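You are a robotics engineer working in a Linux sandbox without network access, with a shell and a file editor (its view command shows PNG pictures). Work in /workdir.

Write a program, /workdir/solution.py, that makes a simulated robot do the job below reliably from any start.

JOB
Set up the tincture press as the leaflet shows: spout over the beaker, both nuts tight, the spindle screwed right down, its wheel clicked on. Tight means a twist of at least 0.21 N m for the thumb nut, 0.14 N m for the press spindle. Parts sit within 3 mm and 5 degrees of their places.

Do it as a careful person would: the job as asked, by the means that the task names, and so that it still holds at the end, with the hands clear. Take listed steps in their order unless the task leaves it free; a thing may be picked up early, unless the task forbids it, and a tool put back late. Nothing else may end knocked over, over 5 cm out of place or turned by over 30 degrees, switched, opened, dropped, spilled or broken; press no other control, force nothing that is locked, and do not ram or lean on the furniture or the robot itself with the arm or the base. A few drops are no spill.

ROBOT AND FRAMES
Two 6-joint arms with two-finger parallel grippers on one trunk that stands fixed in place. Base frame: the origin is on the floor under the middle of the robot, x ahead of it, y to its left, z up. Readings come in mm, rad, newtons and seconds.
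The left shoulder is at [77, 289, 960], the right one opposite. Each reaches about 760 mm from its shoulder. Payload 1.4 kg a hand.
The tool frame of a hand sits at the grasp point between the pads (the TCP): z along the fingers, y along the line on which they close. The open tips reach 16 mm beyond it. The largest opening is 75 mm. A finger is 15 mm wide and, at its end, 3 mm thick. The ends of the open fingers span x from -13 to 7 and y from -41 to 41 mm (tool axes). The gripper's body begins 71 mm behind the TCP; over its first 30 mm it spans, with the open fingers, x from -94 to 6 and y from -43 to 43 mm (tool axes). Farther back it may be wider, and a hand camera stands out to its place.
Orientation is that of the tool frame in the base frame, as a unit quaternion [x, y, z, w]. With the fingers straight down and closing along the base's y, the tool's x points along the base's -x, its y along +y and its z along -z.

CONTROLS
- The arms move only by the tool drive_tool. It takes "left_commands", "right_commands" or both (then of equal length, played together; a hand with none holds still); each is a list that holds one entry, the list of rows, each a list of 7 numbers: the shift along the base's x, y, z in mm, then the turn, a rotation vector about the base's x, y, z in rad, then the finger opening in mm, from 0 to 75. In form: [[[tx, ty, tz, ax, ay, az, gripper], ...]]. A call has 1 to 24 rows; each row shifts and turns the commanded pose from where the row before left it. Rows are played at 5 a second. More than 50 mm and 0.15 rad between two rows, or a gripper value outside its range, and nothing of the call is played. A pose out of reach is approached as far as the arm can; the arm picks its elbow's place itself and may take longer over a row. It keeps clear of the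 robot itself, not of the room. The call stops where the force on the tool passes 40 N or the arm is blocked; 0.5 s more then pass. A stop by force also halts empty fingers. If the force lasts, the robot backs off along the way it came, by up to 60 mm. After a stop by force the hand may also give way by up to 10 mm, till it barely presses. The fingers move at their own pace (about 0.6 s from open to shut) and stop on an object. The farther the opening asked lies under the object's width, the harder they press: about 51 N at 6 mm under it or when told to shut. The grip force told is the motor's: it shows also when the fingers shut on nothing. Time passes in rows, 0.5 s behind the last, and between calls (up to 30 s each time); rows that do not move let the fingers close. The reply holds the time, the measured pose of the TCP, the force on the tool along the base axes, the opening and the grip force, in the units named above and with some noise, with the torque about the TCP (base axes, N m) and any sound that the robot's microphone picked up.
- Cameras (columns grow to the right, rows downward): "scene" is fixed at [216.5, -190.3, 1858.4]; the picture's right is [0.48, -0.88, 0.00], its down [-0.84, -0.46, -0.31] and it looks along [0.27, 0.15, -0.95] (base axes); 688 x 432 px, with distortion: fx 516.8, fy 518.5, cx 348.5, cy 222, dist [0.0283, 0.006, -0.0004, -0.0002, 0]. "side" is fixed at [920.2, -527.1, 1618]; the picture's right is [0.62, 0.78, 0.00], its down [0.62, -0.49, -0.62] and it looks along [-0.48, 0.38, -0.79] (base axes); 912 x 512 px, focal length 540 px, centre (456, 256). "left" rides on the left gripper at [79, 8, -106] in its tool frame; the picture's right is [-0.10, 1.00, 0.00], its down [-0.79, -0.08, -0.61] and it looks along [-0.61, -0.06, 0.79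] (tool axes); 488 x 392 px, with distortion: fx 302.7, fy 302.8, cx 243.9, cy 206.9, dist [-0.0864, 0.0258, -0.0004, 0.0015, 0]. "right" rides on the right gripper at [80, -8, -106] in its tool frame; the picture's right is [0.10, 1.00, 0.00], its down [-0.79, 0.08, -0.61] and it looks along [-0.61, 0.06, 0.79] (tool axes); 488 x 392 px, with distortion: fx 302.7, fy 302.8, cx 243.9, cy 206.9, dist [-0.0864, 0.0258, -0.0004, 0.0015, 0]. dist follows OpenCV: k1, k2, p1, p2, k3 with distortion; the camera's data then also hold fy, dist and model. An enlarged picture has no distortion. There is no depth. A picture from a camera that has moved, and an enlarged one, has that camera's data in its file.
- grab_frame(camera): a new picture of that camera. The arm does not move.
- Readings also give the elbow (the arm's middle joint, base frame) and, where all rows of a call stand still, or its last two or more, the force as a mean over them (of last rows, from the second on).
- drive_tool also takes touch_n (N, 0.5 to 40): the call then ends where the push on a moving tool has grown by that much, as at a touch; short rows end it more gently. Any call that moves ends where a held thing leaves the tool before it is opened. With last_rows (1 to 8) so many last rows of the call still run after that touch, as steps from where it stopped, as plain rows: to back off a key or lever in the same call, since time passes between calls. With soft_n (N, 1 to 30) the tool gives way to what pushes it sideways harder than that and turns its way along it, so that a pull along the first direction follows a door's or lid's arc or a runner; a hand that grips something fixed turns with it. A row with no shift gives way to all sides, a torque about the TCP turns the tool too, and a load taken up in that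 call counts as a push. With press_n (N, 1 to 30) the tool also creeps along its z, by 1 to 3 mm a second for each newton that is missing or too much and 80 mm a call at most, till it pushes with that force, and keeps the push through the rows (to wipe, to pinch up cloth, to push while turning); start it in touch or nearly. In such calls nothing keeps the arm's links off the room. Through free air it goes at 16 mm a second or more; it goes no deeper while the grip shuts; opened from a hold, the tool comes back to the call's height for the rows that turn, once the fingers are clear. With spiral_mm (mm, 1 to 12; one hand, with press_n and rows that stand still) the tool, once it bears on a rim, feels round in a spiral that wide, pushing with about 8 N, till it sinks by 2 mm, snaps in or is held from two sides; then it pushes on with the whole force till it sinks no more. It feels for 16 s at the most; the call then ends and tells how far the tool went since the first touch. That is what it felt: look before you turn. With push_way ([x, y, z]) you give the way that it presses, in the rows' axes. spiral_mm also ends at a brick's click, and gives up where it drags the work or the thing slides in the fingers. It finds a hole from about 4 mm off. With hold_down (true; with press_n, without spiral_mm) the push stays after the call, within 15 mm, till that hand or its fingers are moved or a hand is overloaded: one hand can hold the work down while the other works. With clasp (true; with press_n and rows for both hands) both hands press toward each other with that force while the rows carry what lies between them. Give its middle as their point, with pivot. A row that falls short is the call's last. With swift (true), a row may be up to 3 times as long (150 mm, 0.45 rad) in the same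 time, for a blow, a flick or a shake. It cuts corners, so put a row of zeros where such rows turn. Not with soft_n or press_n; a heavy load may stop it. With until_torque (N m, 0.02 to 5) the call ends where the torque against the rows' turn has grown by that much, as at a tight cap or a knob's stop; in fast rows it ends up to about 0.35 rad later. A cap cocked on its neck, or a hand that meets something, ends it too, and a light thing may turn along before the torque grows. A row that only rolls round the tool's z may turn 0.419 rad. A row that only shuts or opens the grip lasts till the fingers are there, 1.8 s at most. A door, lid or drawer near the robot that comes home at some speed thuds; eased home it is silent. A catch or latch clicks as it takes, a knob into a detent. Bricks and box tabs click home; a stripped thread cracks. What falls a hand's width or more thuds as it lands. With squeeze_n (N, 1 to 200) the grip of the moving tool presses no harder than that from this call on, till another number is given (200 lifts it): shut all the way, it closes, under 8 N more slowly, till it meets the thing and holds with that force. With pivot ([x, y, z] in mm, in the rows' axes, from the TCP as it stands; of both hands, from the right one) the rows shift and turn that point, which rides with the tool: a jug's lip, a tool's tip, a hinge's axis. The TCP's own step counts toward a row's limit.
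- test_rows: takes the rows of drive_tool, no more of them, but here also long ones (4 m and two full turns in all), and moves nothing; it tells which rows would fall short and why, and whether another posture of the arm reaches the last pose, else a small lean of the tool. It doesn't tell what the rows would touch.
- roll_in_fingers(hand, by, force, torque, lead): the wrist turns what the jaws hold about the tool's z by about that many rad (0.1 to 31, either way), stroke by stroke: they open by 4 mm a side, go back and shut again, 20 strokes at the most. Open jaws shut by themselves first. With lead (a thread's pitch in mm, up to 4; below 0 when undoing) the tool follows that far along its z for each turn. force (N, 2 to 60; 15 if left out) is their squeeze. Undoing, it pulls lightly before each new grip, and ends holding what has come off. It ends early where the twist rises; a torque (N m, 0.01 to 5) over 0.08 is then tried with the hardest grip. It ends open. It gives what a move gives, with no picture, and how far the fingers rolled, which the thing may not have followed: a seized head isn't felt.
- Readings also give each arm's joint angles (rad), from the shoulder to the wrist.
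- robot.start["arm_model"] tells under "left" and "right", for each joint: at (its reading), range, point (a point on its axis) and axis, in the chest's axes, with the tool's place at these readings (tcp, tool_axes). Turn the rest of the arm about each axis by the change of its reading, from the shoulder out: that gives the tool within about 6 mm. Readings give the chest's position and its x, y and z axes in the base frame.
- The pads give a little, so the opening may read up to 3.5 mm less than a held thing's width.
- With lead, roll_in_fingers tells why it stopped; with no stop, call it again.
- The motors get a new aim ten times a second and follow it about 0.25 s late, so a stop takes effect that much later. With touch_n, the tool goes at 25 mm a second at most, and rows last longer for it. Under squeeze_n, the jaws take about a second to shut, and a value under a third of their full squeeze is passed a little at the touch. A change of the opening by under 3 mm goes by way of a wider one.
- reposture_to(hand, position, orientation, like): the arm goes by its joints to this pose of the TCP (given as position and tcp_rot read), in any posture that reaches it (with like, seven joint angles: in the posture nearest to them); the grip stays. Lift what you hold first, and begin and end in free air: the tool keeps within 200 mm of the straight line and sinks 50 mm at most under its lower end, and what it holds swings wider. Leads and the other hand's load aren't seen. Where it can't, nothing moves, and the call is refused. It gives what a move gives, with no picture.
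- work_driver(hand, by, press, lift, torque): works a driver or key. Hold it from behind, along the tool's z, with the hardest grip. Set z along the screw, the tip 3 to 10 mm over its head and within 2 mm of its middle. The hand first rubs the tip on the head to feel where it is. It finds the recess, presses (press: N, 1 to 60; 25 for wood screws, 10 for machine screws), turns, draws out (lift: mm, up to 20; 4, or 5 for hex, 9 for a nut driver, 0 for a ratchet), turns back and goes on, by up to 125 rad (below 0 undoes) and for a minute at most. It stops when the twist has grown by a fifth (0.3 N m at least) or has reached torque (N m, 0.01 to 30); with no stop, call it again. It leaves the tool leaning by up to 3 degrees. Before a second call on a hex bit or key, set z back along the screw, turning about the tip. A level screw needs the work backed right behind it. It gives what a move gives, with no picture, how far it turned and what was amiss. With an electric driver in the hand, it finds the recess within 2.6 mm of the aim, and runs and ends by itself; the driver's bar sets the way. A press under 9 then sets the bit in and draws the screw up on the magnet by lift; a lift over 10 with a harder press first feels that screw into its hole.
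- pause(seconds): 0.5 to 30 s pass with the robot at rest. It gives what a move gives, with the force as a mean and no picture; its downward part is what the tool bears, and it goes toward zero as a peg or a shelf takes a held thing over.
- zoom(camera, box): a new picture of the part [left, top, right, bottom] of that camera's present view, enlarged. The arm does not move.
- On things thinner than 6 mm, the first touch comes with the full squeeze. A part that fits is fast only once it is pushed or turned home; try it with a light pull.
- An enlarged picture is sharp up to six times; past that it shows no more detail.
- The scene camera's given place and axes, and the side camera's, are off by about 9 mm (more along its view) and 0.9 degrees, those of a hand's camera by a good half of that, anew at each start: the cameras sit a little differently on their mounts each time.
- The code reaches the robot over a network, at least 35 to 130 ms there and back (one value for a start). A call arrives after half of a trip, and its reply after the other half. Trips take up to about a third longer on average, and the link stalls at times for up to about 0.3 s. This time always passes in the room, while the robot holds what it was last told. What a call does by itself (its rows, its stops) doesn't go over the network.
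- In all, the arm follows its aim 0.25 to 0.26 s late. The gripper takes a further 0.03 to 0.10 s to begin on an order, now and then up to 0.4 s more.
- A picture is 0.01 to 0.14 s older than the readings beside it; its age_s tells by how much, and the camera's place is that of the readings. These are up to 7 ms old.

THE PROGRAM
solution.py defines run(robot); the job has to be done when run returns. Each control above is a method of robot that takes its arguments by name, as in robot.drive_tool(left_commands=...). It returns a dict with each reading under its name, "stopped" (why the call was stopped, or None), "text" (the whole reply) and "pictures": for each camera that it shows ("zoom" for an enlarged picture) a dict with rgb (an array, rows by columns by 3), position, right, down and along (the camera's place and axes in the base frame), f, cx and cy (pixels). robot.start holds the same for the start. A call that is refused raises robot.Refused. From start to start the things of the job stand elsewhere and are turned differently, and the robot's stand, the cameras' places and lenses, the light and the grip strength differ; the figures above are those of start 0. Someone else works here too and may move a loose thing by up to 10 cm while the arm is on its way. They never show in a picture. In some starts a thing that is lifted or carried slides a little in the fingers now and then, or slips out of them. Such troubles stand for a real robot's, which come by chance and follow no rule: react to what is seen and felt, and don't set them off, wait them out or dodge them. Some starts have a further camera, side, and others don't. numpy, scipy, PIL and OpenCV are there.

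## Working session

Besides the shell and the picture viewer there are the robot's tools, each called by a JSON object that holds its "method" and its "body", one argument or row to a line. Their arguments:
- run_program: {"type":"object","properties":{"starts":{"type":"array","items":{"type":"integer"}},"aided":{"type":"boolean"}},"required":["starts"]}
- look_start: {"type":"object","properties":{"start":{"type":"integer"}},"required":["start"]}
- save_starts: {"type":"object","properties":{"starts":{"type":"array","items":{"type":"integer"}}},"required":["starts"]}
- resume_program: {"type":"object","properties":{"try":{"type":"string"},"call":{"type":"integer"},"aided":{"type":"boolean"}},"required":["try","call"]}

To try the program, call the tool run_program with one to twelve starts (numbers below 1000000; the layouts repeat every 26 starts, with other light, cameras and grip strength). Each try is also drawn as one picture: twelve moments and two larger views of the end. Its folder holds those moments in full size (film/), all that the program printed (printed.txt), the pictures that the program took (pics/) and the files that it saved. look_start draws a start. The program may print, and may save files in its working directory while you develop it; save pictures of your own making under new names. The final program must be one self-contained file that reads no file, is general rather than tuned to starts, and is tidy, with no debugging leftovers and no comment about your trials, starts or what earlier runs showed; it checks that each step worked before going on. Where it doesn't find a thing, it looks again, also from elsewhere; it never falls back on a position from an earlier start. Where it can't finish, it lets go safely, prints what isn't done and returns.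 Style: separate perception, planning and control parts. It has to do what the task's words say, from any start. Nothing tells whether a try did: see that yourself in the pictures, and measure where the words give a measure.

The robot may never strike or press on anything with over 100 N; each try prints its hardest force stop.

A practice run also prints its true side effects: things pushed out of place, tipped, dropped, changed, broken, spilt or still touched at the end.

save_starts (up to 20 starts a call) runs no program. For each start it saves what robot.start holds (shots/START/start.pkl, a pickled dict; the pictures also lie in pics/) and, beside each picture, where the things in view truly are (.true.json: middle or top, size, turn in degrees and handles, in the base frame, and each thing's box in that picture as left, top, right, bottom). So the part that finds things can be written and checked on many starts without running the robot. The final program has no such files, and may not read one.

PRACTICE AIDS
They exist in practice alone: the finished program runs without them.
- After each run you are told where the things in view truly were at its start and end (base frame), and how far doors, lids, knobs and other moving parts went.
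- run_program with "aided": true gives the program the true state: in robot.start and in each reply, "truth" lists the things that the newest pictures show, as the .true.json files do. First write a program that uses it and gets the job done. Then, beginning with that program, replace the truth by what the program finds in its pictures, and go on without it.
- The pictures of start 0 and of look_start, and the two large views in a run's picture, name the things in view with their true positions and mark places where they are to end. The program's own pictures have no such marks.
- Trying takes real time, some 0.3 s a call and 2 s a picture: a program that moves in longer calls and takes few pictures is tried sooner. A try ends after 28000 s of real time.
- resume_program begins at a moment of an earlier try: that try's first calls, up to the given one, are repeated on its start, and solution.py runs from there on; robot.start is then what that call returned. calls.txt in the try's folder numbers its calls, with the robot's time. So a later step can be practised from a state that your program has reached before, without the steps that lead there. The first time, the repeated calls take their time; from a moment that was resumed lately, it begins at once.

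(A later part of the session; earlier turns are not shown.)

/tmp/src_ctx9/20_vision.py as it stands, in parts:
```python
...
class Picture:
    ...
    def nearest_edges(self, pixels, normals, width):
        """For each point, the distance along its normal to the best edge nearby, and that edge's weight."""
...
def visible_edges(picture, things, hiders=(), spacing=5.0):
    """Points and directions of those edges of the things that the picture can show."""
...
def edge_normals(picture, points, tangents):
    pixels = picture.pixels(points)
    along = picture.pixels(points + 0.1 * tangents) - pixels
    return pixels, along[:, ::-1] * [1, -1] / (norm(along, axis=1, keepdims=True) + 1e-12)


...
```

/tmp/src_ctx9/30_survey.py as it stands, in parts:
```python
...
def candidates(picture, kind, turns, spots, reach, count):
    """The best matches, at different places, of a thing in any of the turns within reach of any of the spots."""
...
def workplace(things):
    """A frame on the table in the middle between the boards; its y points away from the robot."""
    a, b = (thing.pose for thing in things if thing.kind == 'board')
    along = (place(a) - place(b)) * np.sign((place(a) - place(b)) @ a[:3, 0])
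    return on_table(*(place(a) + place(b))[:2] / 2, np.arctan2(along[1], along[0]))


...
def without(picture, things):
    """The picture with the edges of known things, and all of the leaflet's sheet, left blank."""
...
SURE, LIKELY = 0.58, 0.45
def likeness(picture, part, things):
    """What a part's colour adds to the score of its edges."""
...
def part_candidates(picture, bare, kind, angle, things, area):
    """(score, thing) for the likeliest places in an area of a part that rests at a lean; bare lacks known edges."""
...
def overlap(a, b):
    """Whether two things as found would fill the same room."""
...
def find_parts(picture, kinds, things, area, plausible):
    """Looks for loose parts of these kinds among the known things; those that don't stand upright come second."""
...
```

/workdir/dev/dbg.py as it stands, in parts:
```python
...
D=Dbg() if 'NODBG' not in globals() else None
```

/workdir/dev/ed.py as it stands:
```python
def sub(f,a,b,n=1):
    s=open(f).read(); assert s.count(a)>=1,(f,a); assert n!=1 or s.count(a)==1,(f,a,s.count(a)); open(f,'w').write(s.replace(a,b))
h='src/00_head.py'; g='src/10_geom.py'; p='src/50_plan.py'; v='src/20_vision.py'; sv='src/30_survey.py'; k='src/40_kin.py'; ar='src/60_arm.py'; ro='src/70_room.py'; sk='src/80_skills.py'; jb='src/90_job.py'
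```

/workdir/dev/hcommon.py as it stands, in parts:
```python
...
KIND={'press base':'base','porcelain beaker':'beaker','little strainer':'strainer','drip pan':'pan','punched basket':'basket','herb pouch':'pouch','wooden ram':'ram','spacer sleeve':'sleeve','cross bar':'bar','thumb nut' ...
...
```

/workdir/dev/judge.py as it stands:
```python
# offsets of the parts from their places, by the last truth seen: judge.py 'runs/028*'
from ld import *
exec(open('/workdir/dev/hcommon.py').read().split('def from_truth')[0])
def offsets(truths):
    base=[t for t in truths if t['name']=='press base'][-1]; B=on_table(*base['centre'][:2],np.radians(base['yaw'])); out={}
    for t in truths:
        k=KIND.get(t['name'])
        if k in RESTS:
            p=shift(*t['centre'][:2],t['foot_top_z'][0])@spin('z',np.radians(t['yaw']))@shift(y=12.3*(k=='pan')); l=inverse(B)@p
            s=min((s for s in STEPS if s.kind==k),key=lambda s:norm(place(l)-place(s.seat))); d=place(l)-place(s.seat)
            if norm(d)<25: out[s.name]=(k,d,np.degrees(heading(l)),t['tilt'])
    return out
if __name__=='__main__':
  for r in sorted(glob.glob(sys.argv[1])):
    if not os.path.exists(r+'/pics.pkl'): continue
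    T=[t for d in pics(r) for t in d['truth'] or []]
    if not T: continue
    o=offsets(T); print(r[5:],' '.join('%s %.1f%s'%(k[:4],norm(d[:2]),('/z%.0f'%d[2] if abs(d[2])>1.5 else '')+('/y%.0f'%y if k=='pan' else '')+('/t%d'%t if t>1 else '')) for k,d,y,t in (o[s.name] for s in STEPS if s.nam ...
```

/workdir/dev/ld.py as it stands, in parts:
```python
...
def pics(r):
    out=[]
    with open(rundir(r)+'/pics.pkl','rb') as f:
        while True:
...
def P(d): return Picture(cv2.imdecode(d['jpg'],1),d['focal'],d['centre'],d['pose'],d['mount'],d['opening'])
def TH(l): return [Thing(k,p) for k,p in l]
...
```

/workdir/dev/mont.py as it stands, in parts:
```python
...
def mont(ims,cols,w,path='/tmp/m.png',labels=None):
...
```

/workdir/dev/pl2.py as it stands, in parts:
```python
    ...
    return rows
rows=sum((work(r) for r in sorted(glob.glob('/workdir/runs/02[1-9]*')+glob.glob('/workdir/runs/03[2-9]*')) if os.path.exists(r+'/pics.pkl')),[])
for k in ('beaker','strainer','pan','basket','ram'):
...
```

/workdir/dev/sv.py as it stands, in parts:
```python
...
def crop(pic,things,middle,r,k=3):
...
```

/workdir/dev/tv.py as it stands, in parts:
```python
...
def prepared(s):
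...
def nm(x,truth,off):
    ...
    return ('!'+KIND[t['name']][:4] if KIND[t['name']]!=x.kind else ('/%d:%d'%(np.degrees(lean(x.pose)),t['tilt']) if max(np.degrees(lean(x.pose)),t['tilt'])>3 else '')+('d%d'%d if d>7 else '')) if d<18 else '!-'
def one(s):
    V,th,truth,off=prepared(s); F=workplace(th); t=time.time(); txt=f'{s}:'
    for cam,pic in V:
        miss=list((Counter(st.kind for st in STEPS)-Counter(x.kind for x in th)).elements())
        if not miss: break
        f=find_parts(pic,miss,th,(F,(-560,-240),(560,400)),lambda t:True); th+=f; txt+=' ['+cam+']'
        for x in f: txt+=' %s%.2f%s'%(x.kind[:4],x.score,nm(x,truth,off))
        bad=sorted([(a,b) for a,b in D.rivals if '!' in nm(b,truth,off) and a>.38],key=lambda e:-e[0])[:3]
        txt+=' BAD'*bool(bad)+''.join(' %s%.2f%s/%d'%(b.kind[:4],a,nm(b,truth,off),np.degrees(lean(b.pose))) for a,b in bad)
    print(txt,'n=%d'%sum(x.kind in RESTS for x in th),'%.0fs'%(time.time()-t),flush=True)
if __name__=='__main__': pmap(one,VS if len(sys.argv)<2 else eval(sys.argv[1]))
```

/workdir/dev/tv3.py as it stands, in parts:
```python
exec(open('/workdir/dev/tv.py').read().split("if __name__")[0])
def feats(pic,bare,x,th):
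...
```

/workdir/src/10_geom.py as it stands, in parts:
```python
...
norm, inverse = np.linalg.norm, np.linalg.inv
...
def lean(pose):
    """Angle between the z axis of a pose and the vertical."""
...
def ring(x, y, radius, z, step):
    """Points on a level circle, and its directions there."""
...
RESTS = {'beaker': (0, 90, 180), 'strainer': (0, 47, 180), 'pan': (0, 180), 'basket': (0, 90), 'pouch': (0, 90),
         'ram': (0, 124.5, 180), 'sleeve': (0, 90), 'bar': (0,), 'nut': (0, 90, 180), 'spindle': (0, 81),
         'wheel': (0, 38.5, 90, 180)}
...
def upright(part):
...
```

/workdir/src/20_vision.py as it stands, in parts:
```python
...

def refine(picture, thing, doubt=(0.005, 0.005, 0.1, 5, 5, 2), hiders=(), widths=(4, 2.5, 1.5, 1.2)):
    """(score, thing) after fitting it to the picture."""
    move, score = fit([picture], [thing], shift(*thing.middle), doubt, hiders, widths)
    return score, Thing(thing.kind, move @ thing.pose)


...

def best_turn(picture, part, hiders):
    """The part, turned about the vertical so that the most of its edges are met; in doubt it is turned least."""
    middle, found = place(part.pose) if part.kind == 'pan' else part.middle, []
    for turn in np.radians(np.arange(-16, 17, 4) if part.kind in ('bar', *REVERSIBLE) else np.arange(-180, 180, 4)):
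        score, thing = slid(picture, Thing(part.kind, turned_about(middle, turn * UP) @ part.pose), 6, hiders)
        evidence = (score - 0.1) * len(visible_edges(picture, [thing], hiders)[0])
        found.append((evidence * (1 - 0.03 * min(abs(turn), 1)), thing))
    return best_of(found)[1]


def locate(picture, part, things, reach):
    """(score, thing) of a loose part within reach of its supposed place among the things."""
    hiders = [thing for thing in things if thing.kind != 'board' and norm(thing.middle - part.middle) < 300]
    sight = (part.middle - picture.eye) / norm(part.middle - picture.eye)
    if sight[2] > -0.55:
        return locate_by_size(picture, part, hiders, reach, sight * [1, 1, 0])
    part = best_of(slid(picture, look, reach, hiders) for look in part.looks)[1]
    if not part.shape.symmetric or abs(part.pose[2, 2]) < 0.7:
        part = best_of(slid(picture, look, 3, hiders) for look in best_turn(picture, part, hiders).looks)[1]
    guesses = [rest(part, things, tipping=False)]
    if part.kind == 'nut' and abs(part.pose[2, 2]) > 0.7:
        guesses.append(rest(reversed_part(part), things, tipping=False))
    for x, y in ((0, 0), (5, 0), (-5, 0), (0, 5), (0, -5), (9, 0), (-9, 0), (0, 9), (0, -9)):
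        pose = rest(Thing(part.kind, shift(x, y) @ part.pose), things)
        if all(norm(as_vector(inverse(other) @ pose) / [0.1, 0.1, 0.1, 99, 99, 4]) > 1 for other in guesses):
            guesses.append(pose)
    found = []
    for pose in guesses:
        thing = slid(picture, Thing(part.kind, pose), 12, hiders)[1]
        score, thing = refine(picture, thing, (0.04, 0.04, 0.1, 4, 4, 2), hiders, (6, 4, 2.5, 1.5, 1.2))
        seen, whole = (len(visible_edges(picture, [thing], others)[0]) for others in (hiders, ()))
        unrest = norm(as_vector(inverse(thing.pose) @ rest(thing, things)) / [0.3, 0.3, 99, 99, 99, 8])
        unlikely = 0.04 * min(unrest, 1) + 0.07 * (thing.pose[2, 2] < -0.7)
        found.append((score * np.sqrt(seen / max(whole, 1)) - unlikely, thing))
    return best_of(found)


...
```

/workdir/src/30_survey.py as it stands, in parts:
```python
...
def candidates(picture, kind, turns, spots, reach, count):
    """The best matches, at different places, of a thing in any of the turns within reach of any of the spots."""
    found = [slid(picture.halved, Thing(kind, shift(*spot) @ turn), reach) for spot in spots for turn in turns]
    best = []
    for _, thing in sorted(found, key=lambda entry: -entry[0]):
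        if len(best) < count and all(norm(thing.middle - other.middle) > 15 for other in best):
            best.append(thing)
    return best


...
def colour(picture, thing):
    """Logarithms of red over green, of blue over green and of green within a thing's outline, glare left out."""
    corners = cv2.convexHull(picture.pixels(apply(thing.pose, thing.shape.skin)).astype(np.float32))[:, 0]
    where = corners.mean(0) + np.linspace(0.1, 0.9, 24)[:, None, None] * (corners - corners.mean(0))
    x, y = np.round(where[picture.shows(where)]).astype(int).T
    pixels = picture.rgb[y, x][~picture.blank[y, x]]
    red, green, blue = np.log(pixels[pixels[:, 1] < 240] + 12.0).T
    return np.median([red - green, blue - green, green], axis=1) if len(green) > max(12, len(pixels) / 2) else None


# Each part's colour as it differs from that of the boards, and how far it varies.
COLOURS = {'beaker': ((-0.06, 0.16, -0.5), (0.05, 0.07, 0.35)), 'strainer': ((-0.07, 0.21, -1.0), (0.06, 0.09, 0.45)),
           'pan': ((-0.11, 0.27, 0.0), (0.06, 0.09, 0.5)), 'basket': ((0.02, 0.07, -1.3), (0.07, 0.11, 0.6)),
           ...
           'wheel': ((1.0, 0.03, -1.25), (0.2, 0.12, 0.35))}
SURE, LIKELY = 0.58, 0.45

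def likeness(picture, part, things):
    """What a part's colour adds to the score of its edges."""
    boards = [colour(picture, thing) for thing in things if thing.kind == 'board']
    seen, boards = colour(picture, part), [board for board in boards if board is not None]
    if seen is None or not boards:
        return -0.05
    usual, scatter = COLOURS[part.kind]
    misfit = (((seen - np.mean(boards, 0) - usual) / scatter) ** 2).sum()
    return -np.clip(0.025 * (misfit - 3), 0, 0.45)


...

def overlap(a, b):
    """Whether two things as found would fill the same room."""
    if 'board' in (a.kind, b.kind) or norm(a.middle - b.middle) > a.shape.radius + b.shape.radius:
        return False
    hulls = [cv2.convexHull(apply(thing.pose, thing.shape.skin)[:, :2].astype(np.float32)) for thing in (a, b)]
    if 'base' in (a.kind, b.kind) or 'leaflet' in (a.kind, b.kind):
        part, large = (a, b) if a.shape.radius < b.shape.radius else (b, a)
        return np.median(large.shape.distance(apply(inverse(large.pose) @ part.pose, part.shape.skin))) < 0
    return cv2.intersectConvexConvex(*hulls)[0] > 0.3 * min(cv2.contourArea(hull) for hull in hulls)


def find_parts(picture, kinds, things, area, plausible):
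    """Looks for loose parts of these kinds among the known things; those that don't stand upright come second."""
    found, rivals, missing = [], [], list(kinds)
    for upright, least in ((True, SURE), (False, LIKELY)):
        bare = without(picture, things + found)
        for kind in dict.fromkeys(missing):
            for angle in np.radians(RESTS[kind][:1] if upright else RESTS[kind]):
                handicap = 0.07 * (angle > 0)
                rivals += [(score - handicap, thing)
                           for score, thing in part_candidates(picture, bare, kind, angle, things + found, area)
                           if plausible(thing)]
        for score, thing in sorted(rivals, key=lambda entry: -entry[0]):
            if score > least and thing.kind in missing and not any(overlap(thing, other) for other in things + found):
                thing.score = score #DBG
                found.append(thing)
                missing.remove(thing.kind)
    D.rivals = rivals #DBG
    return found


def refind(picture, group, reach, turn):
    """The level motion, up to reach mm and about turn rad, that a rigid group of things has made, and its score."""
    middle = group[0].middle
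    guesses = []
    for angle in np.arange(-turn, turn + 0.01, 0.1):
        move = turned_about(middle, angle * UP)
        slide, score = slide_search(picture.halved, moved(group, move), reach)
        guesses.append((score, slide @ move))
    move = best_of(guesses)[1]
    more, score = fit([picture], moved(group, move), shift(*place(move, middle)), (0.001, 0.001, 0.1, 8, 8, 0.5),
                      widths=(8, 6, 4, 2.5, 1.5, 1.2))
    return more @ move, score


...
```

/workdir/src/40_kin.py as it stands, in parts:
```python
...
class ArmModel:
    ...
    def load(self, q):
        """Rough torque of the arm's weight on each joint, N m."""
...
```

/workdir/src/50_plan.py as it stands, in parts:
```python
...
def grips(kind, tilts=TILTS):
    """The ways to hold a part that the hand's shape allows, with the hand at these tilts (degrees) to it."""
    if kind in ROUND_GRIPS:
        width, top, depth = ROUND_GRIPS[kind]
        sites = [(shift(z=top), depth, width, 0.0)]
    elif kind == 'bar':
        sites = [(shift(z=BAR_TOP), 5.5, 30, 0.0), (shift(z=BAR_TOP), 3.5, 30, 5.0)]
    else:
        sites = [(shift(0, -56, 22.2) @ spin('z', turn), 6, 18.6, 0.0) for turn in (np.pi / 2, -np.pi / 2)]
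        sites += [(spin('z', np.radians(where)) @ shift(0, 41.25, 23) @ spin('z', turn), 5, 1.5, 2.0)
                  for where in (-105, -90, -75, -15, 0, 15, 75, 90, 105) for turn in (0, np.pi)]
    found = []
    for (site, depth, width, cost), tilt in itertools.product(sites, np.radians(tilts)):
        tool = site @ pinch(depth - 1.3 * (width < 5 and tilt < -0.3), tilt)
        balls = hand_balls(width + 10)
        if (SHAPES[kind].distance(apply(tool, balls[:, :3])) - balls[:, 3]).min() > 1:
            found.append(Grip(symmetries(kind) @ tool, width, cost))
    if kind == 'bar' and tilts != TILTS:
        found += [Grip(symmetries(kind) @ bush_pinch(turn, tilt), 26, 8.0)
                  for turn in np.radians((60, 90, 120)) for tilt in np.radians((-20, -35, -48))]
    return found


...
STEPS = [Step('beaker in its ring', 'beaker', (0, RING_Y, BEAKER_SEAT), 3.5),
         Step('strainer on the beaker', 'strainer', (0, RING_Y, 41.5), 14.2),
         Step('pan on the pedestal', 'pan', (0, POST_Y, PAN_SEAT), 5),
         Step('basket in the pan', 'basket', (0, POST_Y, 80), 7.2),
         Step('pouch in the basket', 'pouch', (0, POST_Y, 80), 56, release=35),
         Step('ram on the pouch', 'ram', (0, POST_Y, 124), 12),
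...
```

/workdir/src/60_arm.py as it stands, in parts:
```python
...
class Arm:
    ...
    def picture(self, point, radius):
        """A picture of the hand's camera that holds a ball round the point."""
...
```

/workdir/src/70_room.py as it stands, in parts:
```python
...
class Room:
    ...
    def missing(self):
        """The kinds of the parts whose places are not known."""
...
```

View /tmp/m.png

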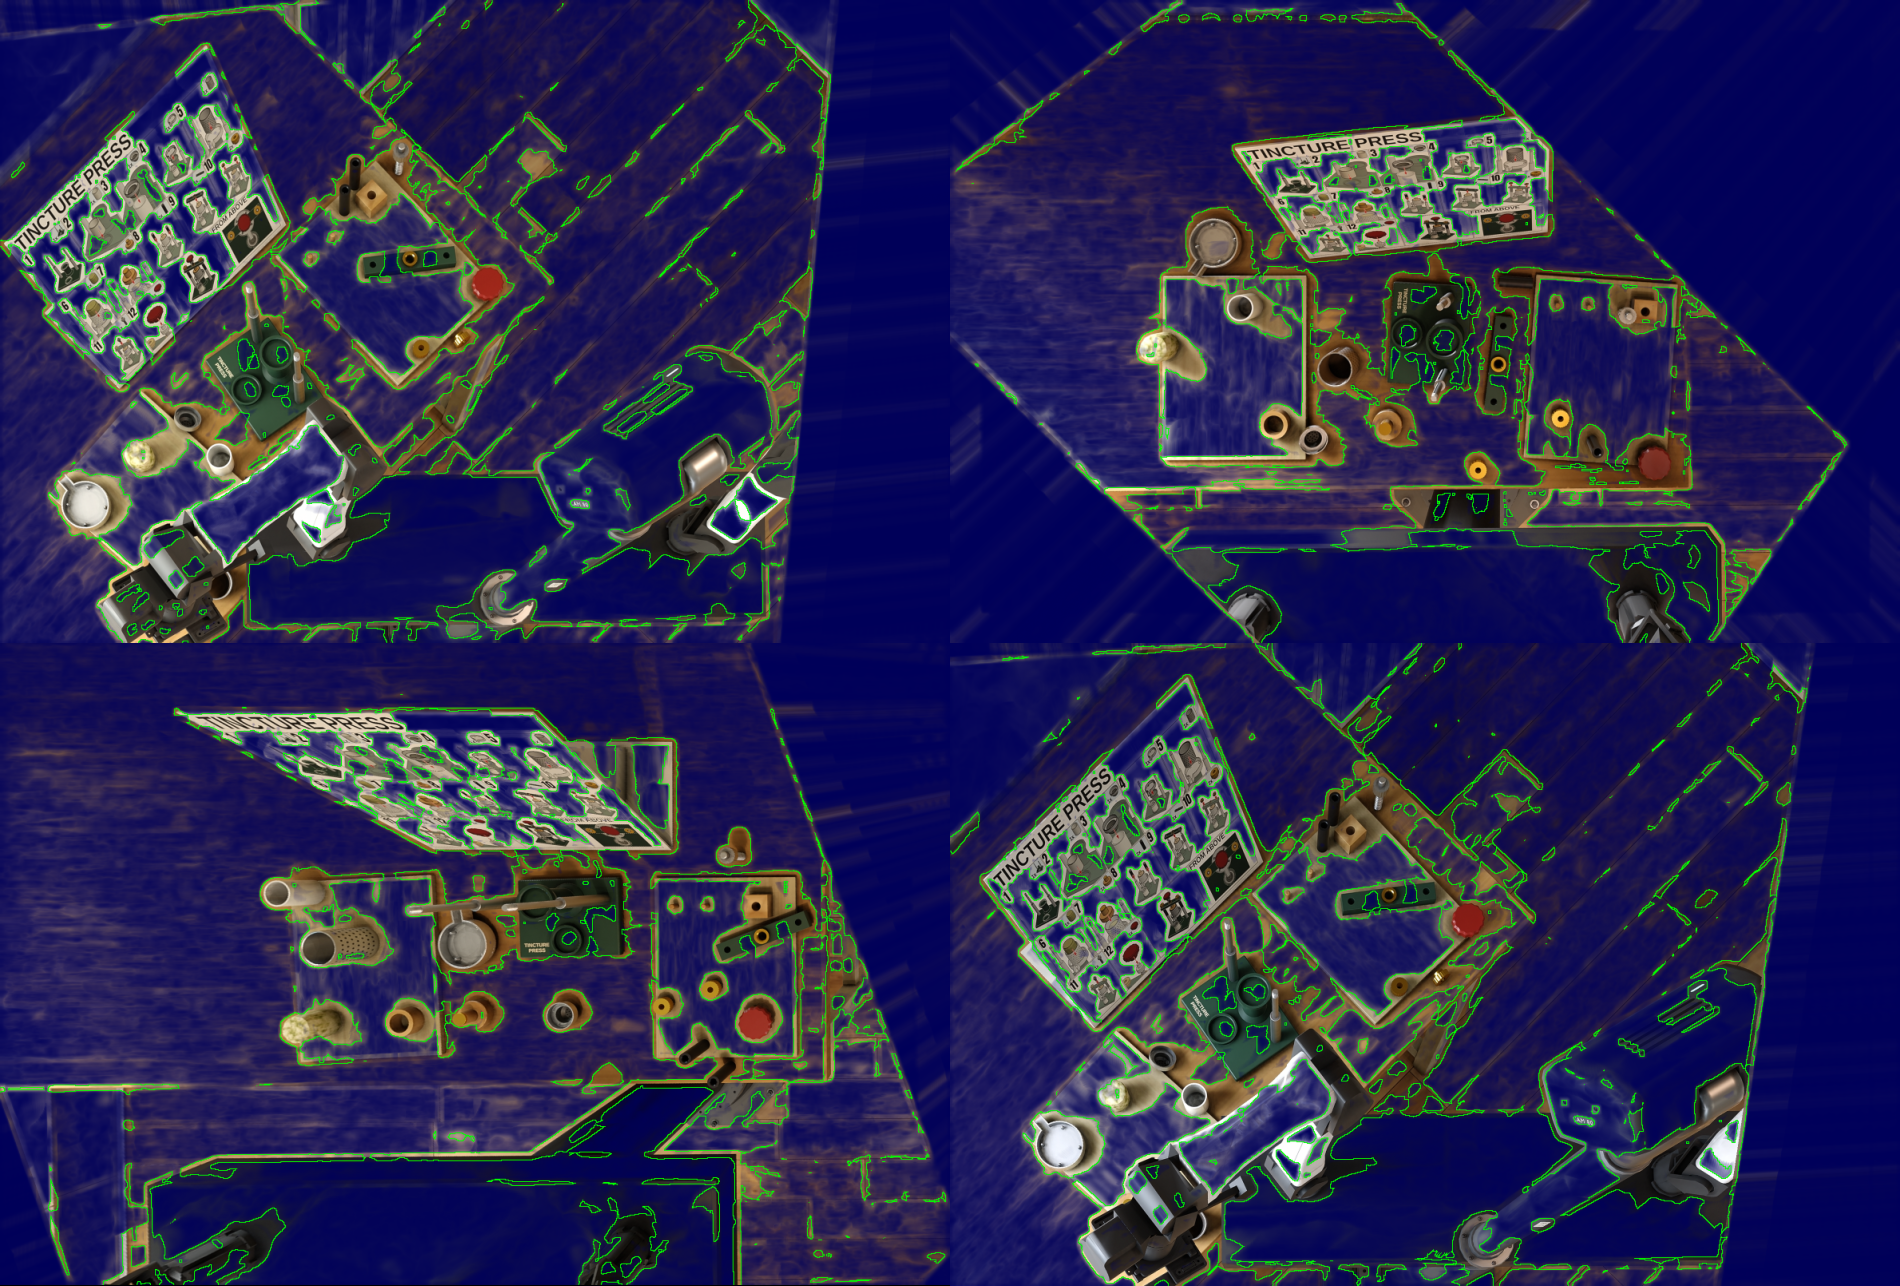

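```bash
cd /workdir; cat > dev/ev.py <<'EOF'
from judge import *
def evenness(picture, thing, hiders=()):
    points, tangents = visible_edges(picture, [thing], hiders)
    if len(points)<8: return 0,0,0
    pixels, normals = edge_normals(picture, points, tangents)
    weights = picture.nearest_edges(pixels, normals, 1.2)[1]
    ways = ring(0, 0, 1, 0, 0.5)[0][:, :2]
    out = pixels - pixels.mean(0)
    a,b=(ways @ normals.T) ** 4, np.maximum(ways @ out.T, 0)
    return weights.mean(),(a@weights/(a.sum(1)+1e-6)).min(),(b@weights/(b.sum(1)+1e-6)).min()
R=[]
for r in sorted(glob.glob('/workdir/runs/02[1-9]*')):
    if not os.path.exists(r+'/pics.pkl'): continue
    for i,d in enumerate(pics(r)):
        if d['tag'] in RESTS and d['things'] and d['truth'] is not None and d['mount'] is not None:
            x=TH(d['things'])[0]; c=[norm(np.array(t['centre'])-x.middle) for t in d['truth'] if KIND.get(t['name'])==x.kind]
            R.append((x.kind,min(c,default=999)<22,np.degrees(lean(x.pose)),*evenness(P(d),x,[h for h in TH(d['hiders']) if h.kind!='board']),r[14:],i))
pickle.dump(R,open('/tmp/ev.pkl','wb'))
for k in RESTS:
    A=np.array([r[3:6] for r in R if r[0]==k and r[1] and r[2]<35]); print(k,len(A),'min',A.min(0),'10%',np.percentile(A,10,axis=0),'med',np.median(A,0))
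    for r in R:
        if r[0]==k and (not r[1] or r[2]>=35 or min(r[4:6])<.2): print('    ','TRUE ' if r[1] else 'false','l%d %.2f %.2f %.2f %s %d'%r[2:])
EOF
cd dev; python3 ev.py
```

```text
beaker 28 min [0.71 0.6  0.6 ] 10% [0.71 0.63 0.65] med [0.76 0.69 0.69]
strainer 27 min [0.21 0.17 0.17] 10% [0.48 0.43 0.37] med [0.61 0.58 0.53]
     false l18 0.14 0.11 0.11 023_start53 24
     TRUE  l5 0.21 0.17 0.17 028_start0 174
     false l0 0.06 0.01 0.01 028_start11 68
pan 39 min [0.37 0.34 0.21] 10% [0.48 0.39 0.28] med [0.54 0.47 0.5 ]
     false l0 0.50 0.46 0.48 024_start52 91
     false l1 0.60 0.34 0.57 028_start5 66
basket 22 min [0.62 0.58 0.5 ] 10% [0.65 0.6  0.53] med [0.7  0.66 0.6 ]
     false l17 0.16 0.06 0.06 022_start27 44
     false l1 0.11 0.08 0.04 024_start52 18
     false l90 0.16 0.02 0.01 024_start52 128
     false l89 0.16 0.02 0.00 024_start52 137
     false l90 0.41 0.24 0.20 024_start52 146
     false l91 0.19 0.11 0.11 024_start52 147
     false l91 0.48 0.40 0.15 024_start52 156
     false l88 0.41 0.19 0.26 024_start52 165
     false l89 0.18 0.10 0.05 024_start52 166
     false l91 0.39 0.23 0.03 024_start52 175
     false l92 0.19 0.11 0.10 024_start52 176
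     false l1 0.10 0.03 0.02 026_start7 63
     false l89 0.39 0.30 0.04 028_start0 221
     false l91 0.32 0.23 0.02 028_start0 222
     false l90 0.39 0.29 0.06 028_start0 225
     false l90 0.32 0.21 0.02 028_start0 226
     false l90 0.39 0.30 0.06 028_start0 229
     false l89 0.32 0.21 0.02 028_start0 230
     false l89 0.41 0.32 0.06 028_start0 233
     false l91 0.33 0.23 0.02 028_start0 234
     false l90 0.39 0.29 0.07 028_start0 237
     false l90 0.32 0.21 0.02 028_start0 238
     false l88 0.40 0.31 0.04 028_start0 241
     false l93 0.34 0.26 0.02 028_start0 242
     false l90 0.37 0.21 0.05 028_start0 243
     false l90 0.32 0.22 0.02 028_start0 245
     false l89 0.10 0.07 0.03 028_start0 249
pouch 26 min [0.28 0.25 0.17] 10% [0.42 0.38 0.36] med [0.57 0.52 0.49]
     TRUE  l17 0.28 0.25 0.17 022_start53 54
     false l0 0.04 0.02 0.02 026_start9 87
     false l91 0.27 0.19 0.12 026_start9 99
     false l89 0.23 0.14 0.14 026_start9 114
     false l91 0.24 0.13 0.20 026_start9 129
ram 19 min [0.57 0.5  0.4 ] 10% [0.58 0.55 0.5 ] med [0.69 0.65 0.63]
sleeve 37 min [0.59 0.5  0.29] 10% [0.69 0.59 0.58] med [0.81 0.76 0.73]
     TRUE  l90 0.75 0.51 0.43 024_start13 221
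     false l0 0.34 0.28 0.19 026_start5 157
     false l0 0.32 0.27 0.11 026_start5 170
     false l0 0.32 0.26 0.14 026_start5 183
     false l0 0.31 0.26 0.04 026_start5 196
     false l1 0.38 0.28 0.04 026_start5 209
     TRUE  l90 0.81 0.58 0.57 028_start13 150
     false l0 0.88 0.83 0.81 028_start5 163
bar 22 min [0.67 0.64 0.57] 10% [0.76 0.71 0.69] med [0.78 0.75 0.75]
     false l0 0.81 0.79 0.76 026_start5 24
nut 34 min [0.48 0.3  0.19] 10% [0.54 0.47 0.24] med [0.58 0.55 0.35]
     false l87 0.51 0.18 0.10 026_start4 197
     false l88 0.60 0.01 0.26 026_start4 198
     false l91 0.46 0.10 0.07 026_start4 199
     false l87 0.56 0.00 0.01 026_start4 202
     false l88 0.56 0.01 0.26 026_start4 203
     false l94 0.66 0.03 0.07 026_start4 206
     false l93 0.35 0.31 0.07 026_start4 209
     false l90 0.24 0.01 0.05 026_start4 210
     false l87 0.56 0.00 0.01 026_start4 213
     false l92 0.43 0.05 0.02 026_start4 214
     false l92 0.61 0.08 0.04 026_start4 215
     false l88 0.27 0.06 0.11 026_start4 218
     false l95 0.24 0.02 0.00 028_start10 162
     false l0 0.11 0.07 0.02 028_start12 182
     TRUE  l6 0.55 0.46 0.19 028_start12 189
spindle 15 min [0.43 0.38 0.23] 10% [0.52 0.48 0.33] med [0.57 0.55 0.5 ]
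     false l83 0.24 0.12 0.18 028_start1 193
     false l71 0.63 0.57 0.48 028_start5 263
wheel 12 min [0.2  0.18 0.13] 10% [0.3  0.22 0.22] med [0.63 0.55 0.57]
     TRUE  l0 0.20 0.18 0.13 024_start1 309
     TRUE  l4 0.28 0.20 0.20 028_start8 233
```

```bash
cd /workdir; cat dev/col2.py | head -20; cat > /tmp/t.py <<'EOF'
import pickle,numpy as np
np.set_printoptions(suppress=True,precision=2,linewidth=200)
o=pickle.load(open('/tmp/col2.pkl','rb')); print(type(o)); print(o[:2] if isinstance(o,list) else {k:(len(v),v[:1]) for k,v in o.items()})
EOF
python3 /tmp/t.py
```

```text
exec(open('/workdir/dev/sv.py').read())
R={}; NS=0
for s in sorted(int(x) for x in os.listdir('/workdir/shots')):
    st=pickle.load(open(f'/workdir/shots/{s}/start.pkl','rb'))
    NS+='side' in st['pictures']
    for cam in ('scene','side'):
        if cam not in st['pictures']: continue
        d=st['pictures'][cam]; p=Picture(d['rgb'],d['f'],(d['cx'],d['cy']),given_camera_pose(d))
        T=[t for t in json.load(open(f'/workdir/shots/{s}/pics/000_{cam}.true.json'))['things'] if KIND.get(t['name'])]; th=from_truth(T)
        rig=type('R',(),{})(); 
        for side in('left','right'):
            q=np.array(st[f'{side}_joint angles'])[[0,1,3,4,5,6]]
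            for h in ArmModel(side,0*USUAL_ERROR).hulls(q,75): p.blank_out(h)
        for h in TRUNK_HULLS: p.blank_out(h)
        B=[colour(p,x) for x in th if x.kind=='board']; B=[b for b in B if b is not None]
        if not B: continue
        for t,x in zip(T,th):
            if x.kind not in RESTS or t['tilt']>30 or 'box' not in t: continue
            u=p.pixels(apply(x.pose,x.shape.skin)); c=(u.min(0)+u.max(0))/2; bc=(np.array(t['box'][:2])+t['box'][2:])/2-.5
            x=Thing(x.kind,shift(*(p.on_level(bc,x.middle[2])-p.on_level(c,x.middle[2])))@x.pose)
<class 'dict'>
{'basket': (53, [(np.float64(0.2749029689754696), np.float64(-0.2341856183540394), np.float64(-0.8042303521486218), True, False)]), 'pouch': (43, [(np.float64(-0.023891210832812426), np.float64(-0.1372586958193982), np.float64(0.3860903630089867), True, False)]), 'sleeve': (119, [(np.float64(0.2503317082449641), np.float64(-0.201274664036597), np.float64(-1.1928883419404053), True, False)]), 'bar': (60, [(np.float64(-0.24610517806892718), np.float64(-0.19319054563663762), np.float64(-1.075105306284022), True, False)]), 'nut': (109, [(np.float64(0.27589455421504505), np.float64(-0.9248109233950825), np.float64(-0.26664727921308184), True, False)]), 'spindle': (64, [(np.float64(0.03026982346816176), np.float64(0.03922884814009331), np.float64(-0.17223759474200762), False, False)]), 'wheel': (60, [(np.float64(1.0779568030334628), np.float64(-0.13562069381515984), np.float64(-1.1440981777709731), False, False)]), 'beaker': (50, [(np.float64(-0.0368471138464086), np.float64(0.1068094078315136), np.float64(-0.226983978617338), False, True)]), 'strainer': (47, [(np.float64(-0.04708805295980367), np.float64(0.16858676752775725), np.float64(-1.2249737282770914), False, True)]), 'pan': (54, [(np.float64(-0.09980864778965959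), np.float64(0.2315880093464422), np.float64(-0.4437917114824623), False, True)]), 'ram': (53, [(np.float64(0.18935716920663825), np.float64(-0.2513190247352015), np.float64(-0.34370825292548), False, True)])}
```

```bash
cd /workdir; cat > /tmp/t.py <<'EOF'
import pickle,numpy as np
np.set_printoptions(suppress=True,precision=2,linewidth=200)
o=pickle.load(open('/tmp/col2.pkl','rb')); R=pickle.load(open('/tmp/tv3.pkl','rb'))
data={k:np.array([x[:3] for x in v]+[r['col'] for r in R if r['tag']=='true' and r['k']==k and r['col'] is not None]*2) for k,v in o.items()}
for a in (0,.3,.5,.7):
    M=np.array([[1,a,0],[-a,1,0],[0,0,1]])/np.array([np.hypot(1,a)]*2+[1])[:,None]
    print(a,sum(np.log((A@M.T).std(0)).sum() for A in data.values()))
M=np.array([[1,.5,0],[-.5,1,0],[0,0,1]]); mod={}
for k,A in data.items():
    A=A@M.T; m=np.median(A,0); s=np.maximum(np.percentile(abs(A-m),85,axis=0)/1.44,.03); mod[k]=(m.round(2),s.round(2)); z=(((A-m)/s)**2).sum(1)
    print("'%s': (%s, %s),"%(k,tuple(m.round(2).tolist()),tuple(s.round(2).tolist())),np.percentile(z,[50,90,97,100]))
print(list(data))
for k,A in data.items(): print(k.ljust(9),np.array([np.median(np.clip(.09*np.log((((A@M.T-m)/s)**2).sum(1)/6),0,.45)) for m,s in mod.values()]))
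EOF
python3 /tmp/t.py
```

```text
0 -71.89160175928667
0.3 -74.68270718624166
0.5 -75.73734128551216
0.7 -74.82753963810481
'basket': ((0.06, 0.06, -0.9), (0.07, 0.11, 0.63)), [ 1.74  8.68 14.42 16.94]
'pouch': ((-0.09, -0.02, 0.19), (0.03, 0.14, 0.18)), [ 1.32  6.24 13.96 15.88]
'sleeve': ((0.13, 0.05, -1.68), (0.06, 0.13, 0.29)), [ 2.56  6.04  8.77 11.69]
'bar': ((-0.31, 0.17, -0.89), (0.09, 0.07, 0.24)), [ 1.81  7.28 14.45 26.26]
'nut': ((-0.2, -0.88, -0.39), (0.1, 0.2, 0.34)), [ 1.96  5.93 11.   26.47]
'spindle': ((0.05, 0.19, -0.25), (0.03, 0.08, 0.21)), [ 1.85  5.89  7.81 11.75]
'wheel': ((0.98, -0.42, -1.18), (0.16, 0.12, 0.24)), [ 2.36  7.15 27.6  44.15]
'beaker': ((0.03, 0.2, -0.35), (0.03, 0.12, 0.29)), [ 1.58  4.27  7.86 10.86]
'strainer': ((0.04, 0.24, -0.83), (0.03, 0.07, 0.31)), [ 1.96  7.56 14.93 23.57]
'pan': ((0.03, 0.29, -0.06), (0.03, 0.09, 0.28)), [ 1.49  5.98 11.42 12.42]
'ram': ((0.04, -0.35, -0.29), (0.03, 0.08, 0.2)), [ 2.55  7.76 10.69 20.84]
['basket', 'pouch', 'sleeve', 'bar', 'nut', 'spindle', 'wheel', 'beaker', 'strainer', 'pan', 'ram']
basket    [0.   0.21 0.06 0.14 0.15 0.09 0.2  0.04 0.09 0.11 0.17]
pouch     [0.03 0.   0.2  0.15 0.12 0.15 0.24 0.12 0.18 0.14 0.18]
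sleeve    [0.   0.3  0.   0.17 0.18 0.21 0.19 0.16 0.14 0.2  0.24]
bar       [0.14 0.25 0.21 0.   0.15 0.3  0.24 0.28 0.28 0.29 0.31]
nut       [0.24 0.22 0.26 0.33 0.   0.33 0.24 0.29 0.36 0.33 0.27]
spindle   [0.   0.15 0.14 0.13 0.16 0.   0.23 0.   0.   0.   0.19]
wheel     [0.31 0.45 0.32 0.35 0.29 0.45 0.   0.45 0.45 0.45 0.45]
beaker    [0.   0.14 0.13 0.12 0.16 0.   0.22 0.   0.   0.   0.19]
strainer  [0.   0.2  0.08 0.1  0.17 0.04 0.22 0.   0.   0.03 0.22]
pan       [0.01 0.13 0.17 0.15 0.17 0.   0.25 0.   0.02 0.   0.22]
ram       [0.09 0.14 0.16 0.23 0.07 0.19 0.19 0.12 0.23 0.2  0.  ]
```

```bash
cd /workdir; cat > /tmp/e5.py <<'EOF'
exec(open('/workdir/dev/ed.py').read())
s=open(sv).read(); a=s.index("COLOURS = {"); b=s.index("SURE, LIKELY")
s=s[:a]+'''COLOURS = {'beaker': ((0.03, 0.2, -0.35), (0.04, 0.12, 0.3)), 'strainer': ((0.04, 0.24, -0.85), (0.04, 0.08, 0.35)),
           'pan': ((0.03, 0.29, -0.06), (0.04, 0.1, 0.3)), 'basket': ((0.06, 0.04, -1.0), (0.07, 0.14, 0.63)),
           'pouch': ((-0.09, -0.02, 0.19), (0.04, 0.14, 0.2)), 'ram': ((0.04, -0.35, -0.29), (0.04, 0.09, 0.2)),
           'sleeve': ((0.13, 0.05, -1.65), (0.07, 0.13, 0.3)), 'bar': ((-0.31, 0.17, -0.89), (0.1, 0.08, 0.28)),
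           'nut': ((-0.2, -0.85, -0.37), (0.11, 0.22, 0.38)), 'spindle': ((0.05, 0.19, -0.25), (0.04, 0.09, 0.25)),
           'wheel': ((0.96, -0.4, -1.18), (0.22, 0.15, 0.33))}
'''+s[b:]
open(sv,'w').write(s)
sub(sv,'''    """Logarithms of red over green, of blue over green and of green within a thing's outline, glare left out."""''','''    """Tint, blueness and brightness (as logarithms) within a thing's outline, glare left out; or None."""''')
sub(sv,'''    return np.median([red - green, blue - green, green], axis=1) if len(green) > max(12, len(pixels) / 2) else None
''','''    if len(green) <= max(12, len(pixels) / 2):
        return None
    return np.median([red + blue / 2 - 1.5 * green, blue - (red + green) / 2, green], axis=1)
''')
sub(sv,'''    misfit = (((seen - np.mean(boards, 0) - usual) / scatter) ** 2).sum()
    return -np.clip(0.025 * (misfit - 3), 0, 0.45)
''','''    return -np.clip(0.07 * (norm((seen - np.mean(boards, 0) - usual) / scatter) - 2.2), 0, 0.45)
''')
sub(sv,"SURE, LIKELY = 0.58, 0.45","SURE, LIKELY, DOUBTFUL = 0.52, 0.38, 0.24")
sub(v,'''def refine(picture''','''def conviction(picture, thing, hiders=(), width=1.2):
    """How well a thing's edges lie on those of the picture, on all its sides and in all directions (0 to 1)."""
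    points, tangents = visible_edges(picture, [thing], hiders)
    if len(points) < 8:
        return 0.0
    pixels, normals = edge_normals(picture, points, tangents)
    weights, ways = picture.nearest_edges(pixels, normals, width)[1], ring(0, 0, 1, 0, 0.5)[0][:, :2]
    shares = np.vstack([(ways @ normals.T) ** 4, np.maximum(ways @ (pixels - pixels.mean(0)).T, 0)]) + 1e-9
    return float(np.sqrt(weights.mean() * (shares @ weights / shares.sum(1)).min()))


def refine(picture''')
sub(v,'''def locate(picture, part, things, reach):
    """(score, thing) of a loose part within reach of its supposed place among the things."""
    hiders = [thing for thing in things if thing.kind != 'board' and norm(thing.middle - part.middle) < 300]
''','''def neighbours(part, things):
    """Those of the things that may hide some of a part."""
    return [thing for thing in things if thing.kind != 'board' and norm(thing.middle - part.middle) < 300]


def locate(picture, part, things, reach):
    """(score, thing) of a loose part within reach of its supposed place among the things."""
    hiders = neighbours(part, things)
''')
s=open(sv).read(); a=s.index("    found = []\n    for thing in candidates(bare"); b=s.index("def overlap")
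s=s[:a]+'''    rough = [(conviction(bare.halved, thing, width=2) + likeness(picture, thing, things), thing)
             for thing in candidates(bare, kind, turns, spots, step / 2 + 3, 40)
             if not any(overlap(thing, other) for other in things)]
    found = [locate(picture, thing, things, 4)[1] for score, thing in best_first(rough)[:5] if score > 0.1]
    return [(conviction(bare, thing, neighbours(thing, things)) + likeness(picture, thing, things), thing)
            for thing in found]


'''+s[b:]
a=s.index("def find_parts"); b=s.index("def refind")
s=s[:a]+'''def find_parts(picture, missing, things, area):
    """Gives (score, part) for what may be one of the missing parts, the plain cases first, then the likeliest.

    The known things, and with them what the function missing tells, may change from one part to the next.
    """
    rivals = []
    for plain, least in ((True, SURE), (False, DOUBTFUL)):
        bare = without(picture, things)
        for kind in dict.fromkeys(missing()):
            for angle in np.radians(RESTS[kind][:1] if plain else RESTS[kind]):
                rivals += [(score - 0.04 * (not upright(part)), part)
                           for score, part in part_candidates(picture, bare, kind, angle, things, area)]
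        D.rivals = rivals #DBG
        for score, part in best_first(rivals):
            if score > least and part.kind in missing() and not any(overlap(part, other) for other in things):
                yield score, part


'''+s[b:]
s=s.replace("sorted(found, key=lambda entry: -entry[0])","best_first(found)")
open(sv,'w').write(s)
sub(v,'''def best_turn(''','''def best_first(found):
    return sorted(found, key=lambda entry: -entry[0])


def best_turn(''')
EOF
python3 /tmp/e5.py; python3 - <<'EOF'
s=open('/workdir/dev/tv.py').read()
a=s.index("def one(s)"); b=s.index("if __name__")
s=s[:a]+'''def one(s):
    V,th,truth,off=prepared(s); F=workplace(th); t=time.time(); txt=f'{s}:'
    miss=lambda:list((Counter(st.kind for st in STEPS)-Counter(x.kind for x in th)).elements())
    for cam,pic in V:
        if not miss(): break
        txt+=' ['+cam+']'
        for sc,x in find_parts(pic,miss,th,(F,(-560,-240),(560,400))):
            n=nm(x,truth,off); sure=sc>LIKELY and upright(x)
            txt+=' %s%s%.2f%s'%('' if sure else '?l%d'%np.degrees(lean(x.pose)),x.kind[:4],sc,n)
            if sure or '!' not in n: th.append(x)
        bad=sorted([(a,b) for a,b in D.rivals if '!' in nm(b,truth,off) and a>.3],key=lambda e:-e[0])[:3]
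        txt+=' BAD'*bool(bad)+''.join(' %s%.2f%s/%d'%(b.kind[:4],a,nm(b,truth,off),np.degrees(lean(b.pose))) for a,b in bad)
    print(txt,'n=%d'%sum(x.kind in RESTS for x in th),'%.0fs'%(time.time()-t),flush=True)
'''+s[b:]
open('/workdir/dev/tv.py','w').write(s)
EOF
export OMP_NUM_THREADS=1; time python3 dev/tv.py
```

```text
0: [scene] slee0.83 nut0.82 beak0.77 bask0.74 slee0.74 nut0.71 ram0.71 stra0.68 bar0.61 spin0.60 pouc0.58 whee0.54 pan0.49 BAD stra0.39!beak/0 stra0.39!beak/0 beak0.33!pouc/1 n=13 91s
27: [scene] slee0.78 bar0.78 slee0.77 beak0.73 nut0.71 stra0.67 pouc0.66 ram0.65 bask0.59 nut0.57 pan0.55 spin0.53 whee0.46 BAD spin0.57!stra/1 beak0.46!stra/1 stra0.39!beak/1 n=13 62s
10: [scene] bar0.79 nut0.72 slee0.66 pouc0.63 slee0.62 spin0.61 stra0.59/24:25 pan0.59 whee0.50 ?l90nut0.25/90:90 [side] beak0.70 ram0.47 [scene] bask0.46/10:13 n=13 158s
31: [scene] beak0.86 slee0.75 bar0.74 slee0.72 stra0.71 ram0.69 nut0.69 spin0.64 nut0.64 bask0.60 pouc0.57 pan0.53 whee0.46 BAD beak0.45!stra/0 spin0.42!stra/33 stra0.41!beak/1 n=13 57s
33: [scene] beak0.74 nut0.73 bar0.73 ram0.72 stra0.65 slee0.64 nut0.63 spin0.62 pouc0.56 bask0.56 slee0.56 pan0.52 whee0.45 BAD spin0.41!stra/33 beak0.40!stra/1 stra0.38!beak/2 n=13 96s
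37: [scene] slee0.81 beak0.76 bar0.74 nut0.69 stra0.67 pouc0.65 slee0.63 nut0.62 spin0.61 pan0.55 ram0.55 bask0.55/13:14 whee0.51 BAD spin0.56!stra/1 beak0.43!stra/1 pouc0.42!beak/2 n=13 59s
36: [scene] bar0.83 nut0.78 beak0.78 spin0.76 slee0.72 slee0.69 ram0.60 stra0.54/26:25 pouc0.53 whee0.48 pan0.44 ?l0nut0.26/0:90 BAD stra0.41!beak/0 pouc0.35!beak/2 stra0.32!pouc/1 [side] [scene] [side] n=12 141s
41: [scene] beak0.86 ram0.75/12:14 bask0.73 bar0.66 stra0.66 nut0.65 pouc0.60 slee0.60 slee0.58 pan0.56 spin0.54 nut0.55/0:6 whee0.49 BAD stra0.55!beak/2 beak0.41!stra/0 slee0.34!bar/0 n=13 77s
39: [scene] beak0.80 bar0.77 ram0.75 bask0.71 nut0.69 slee0.69 nut0.65 pouc0.53 ?l177pan0.51/177:1 stra0.51/22:22 spin0.48 whee0.45 ?l89slee0.41/89:90d9 BAD stra0.40!beak/0 slee0.38!bar/1 beak0.33!stra/11 n=13 132s
62: [scene] bar0.79 slee0.68 spin0.67 beak0.66 stra0.61/25:25 pan0.59 pouc0.59 slee0.58 nut0.57 whee0.43 ?l0nut0.25/0:90 BAD stra0.34!beak/2 slee0.31!stra/6 [side] ram0.54 [scene] bask0.67/11:13 n=13 110s
real	9m2.151s
user	15m51.646s
sys	0m18.852s
```

```bash
cd /workdir; cat > /tmp/t.py <<'EOF'
exec(open('/workdir/dev/tv.py').read().split("if __name__")[0])
out=[]
for s,k,vs in ((36,'basket',(0,1,2,3)),(39,'pan',(0,1)),(36,'nut',(0,1)),(62,'nut',(0,1))):
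    V,th,truth,off=prepared(s); t=max([t for t in truth if KIND[t['name']]==k],key=lambda t:t['tilt']); print(t['centre'],t['tilt'])
    for i in vs:
        p=V[i][1]; p.rgb=p.rgb.copy(); p.rgb[p.blank]=p.rgb[p.blank]//2+np.array([60,0,0],np.uint8); im=crop(p,[],np.array(t['centre'])+off,90,2); out.append(cv2.resize(im,(380,380)) if im.size else np.zeros((380,380,3),np.uint8))
mont(out,5,380)
EOF
python3 /tmp/t.py
```

```text
[2.0, 496.0, 774.0] 13
[629.0, 412.0, 752.0] 1
[438.0, 53.0, 754.0] 90
[438.0, 53.0, 754.0] 90
```

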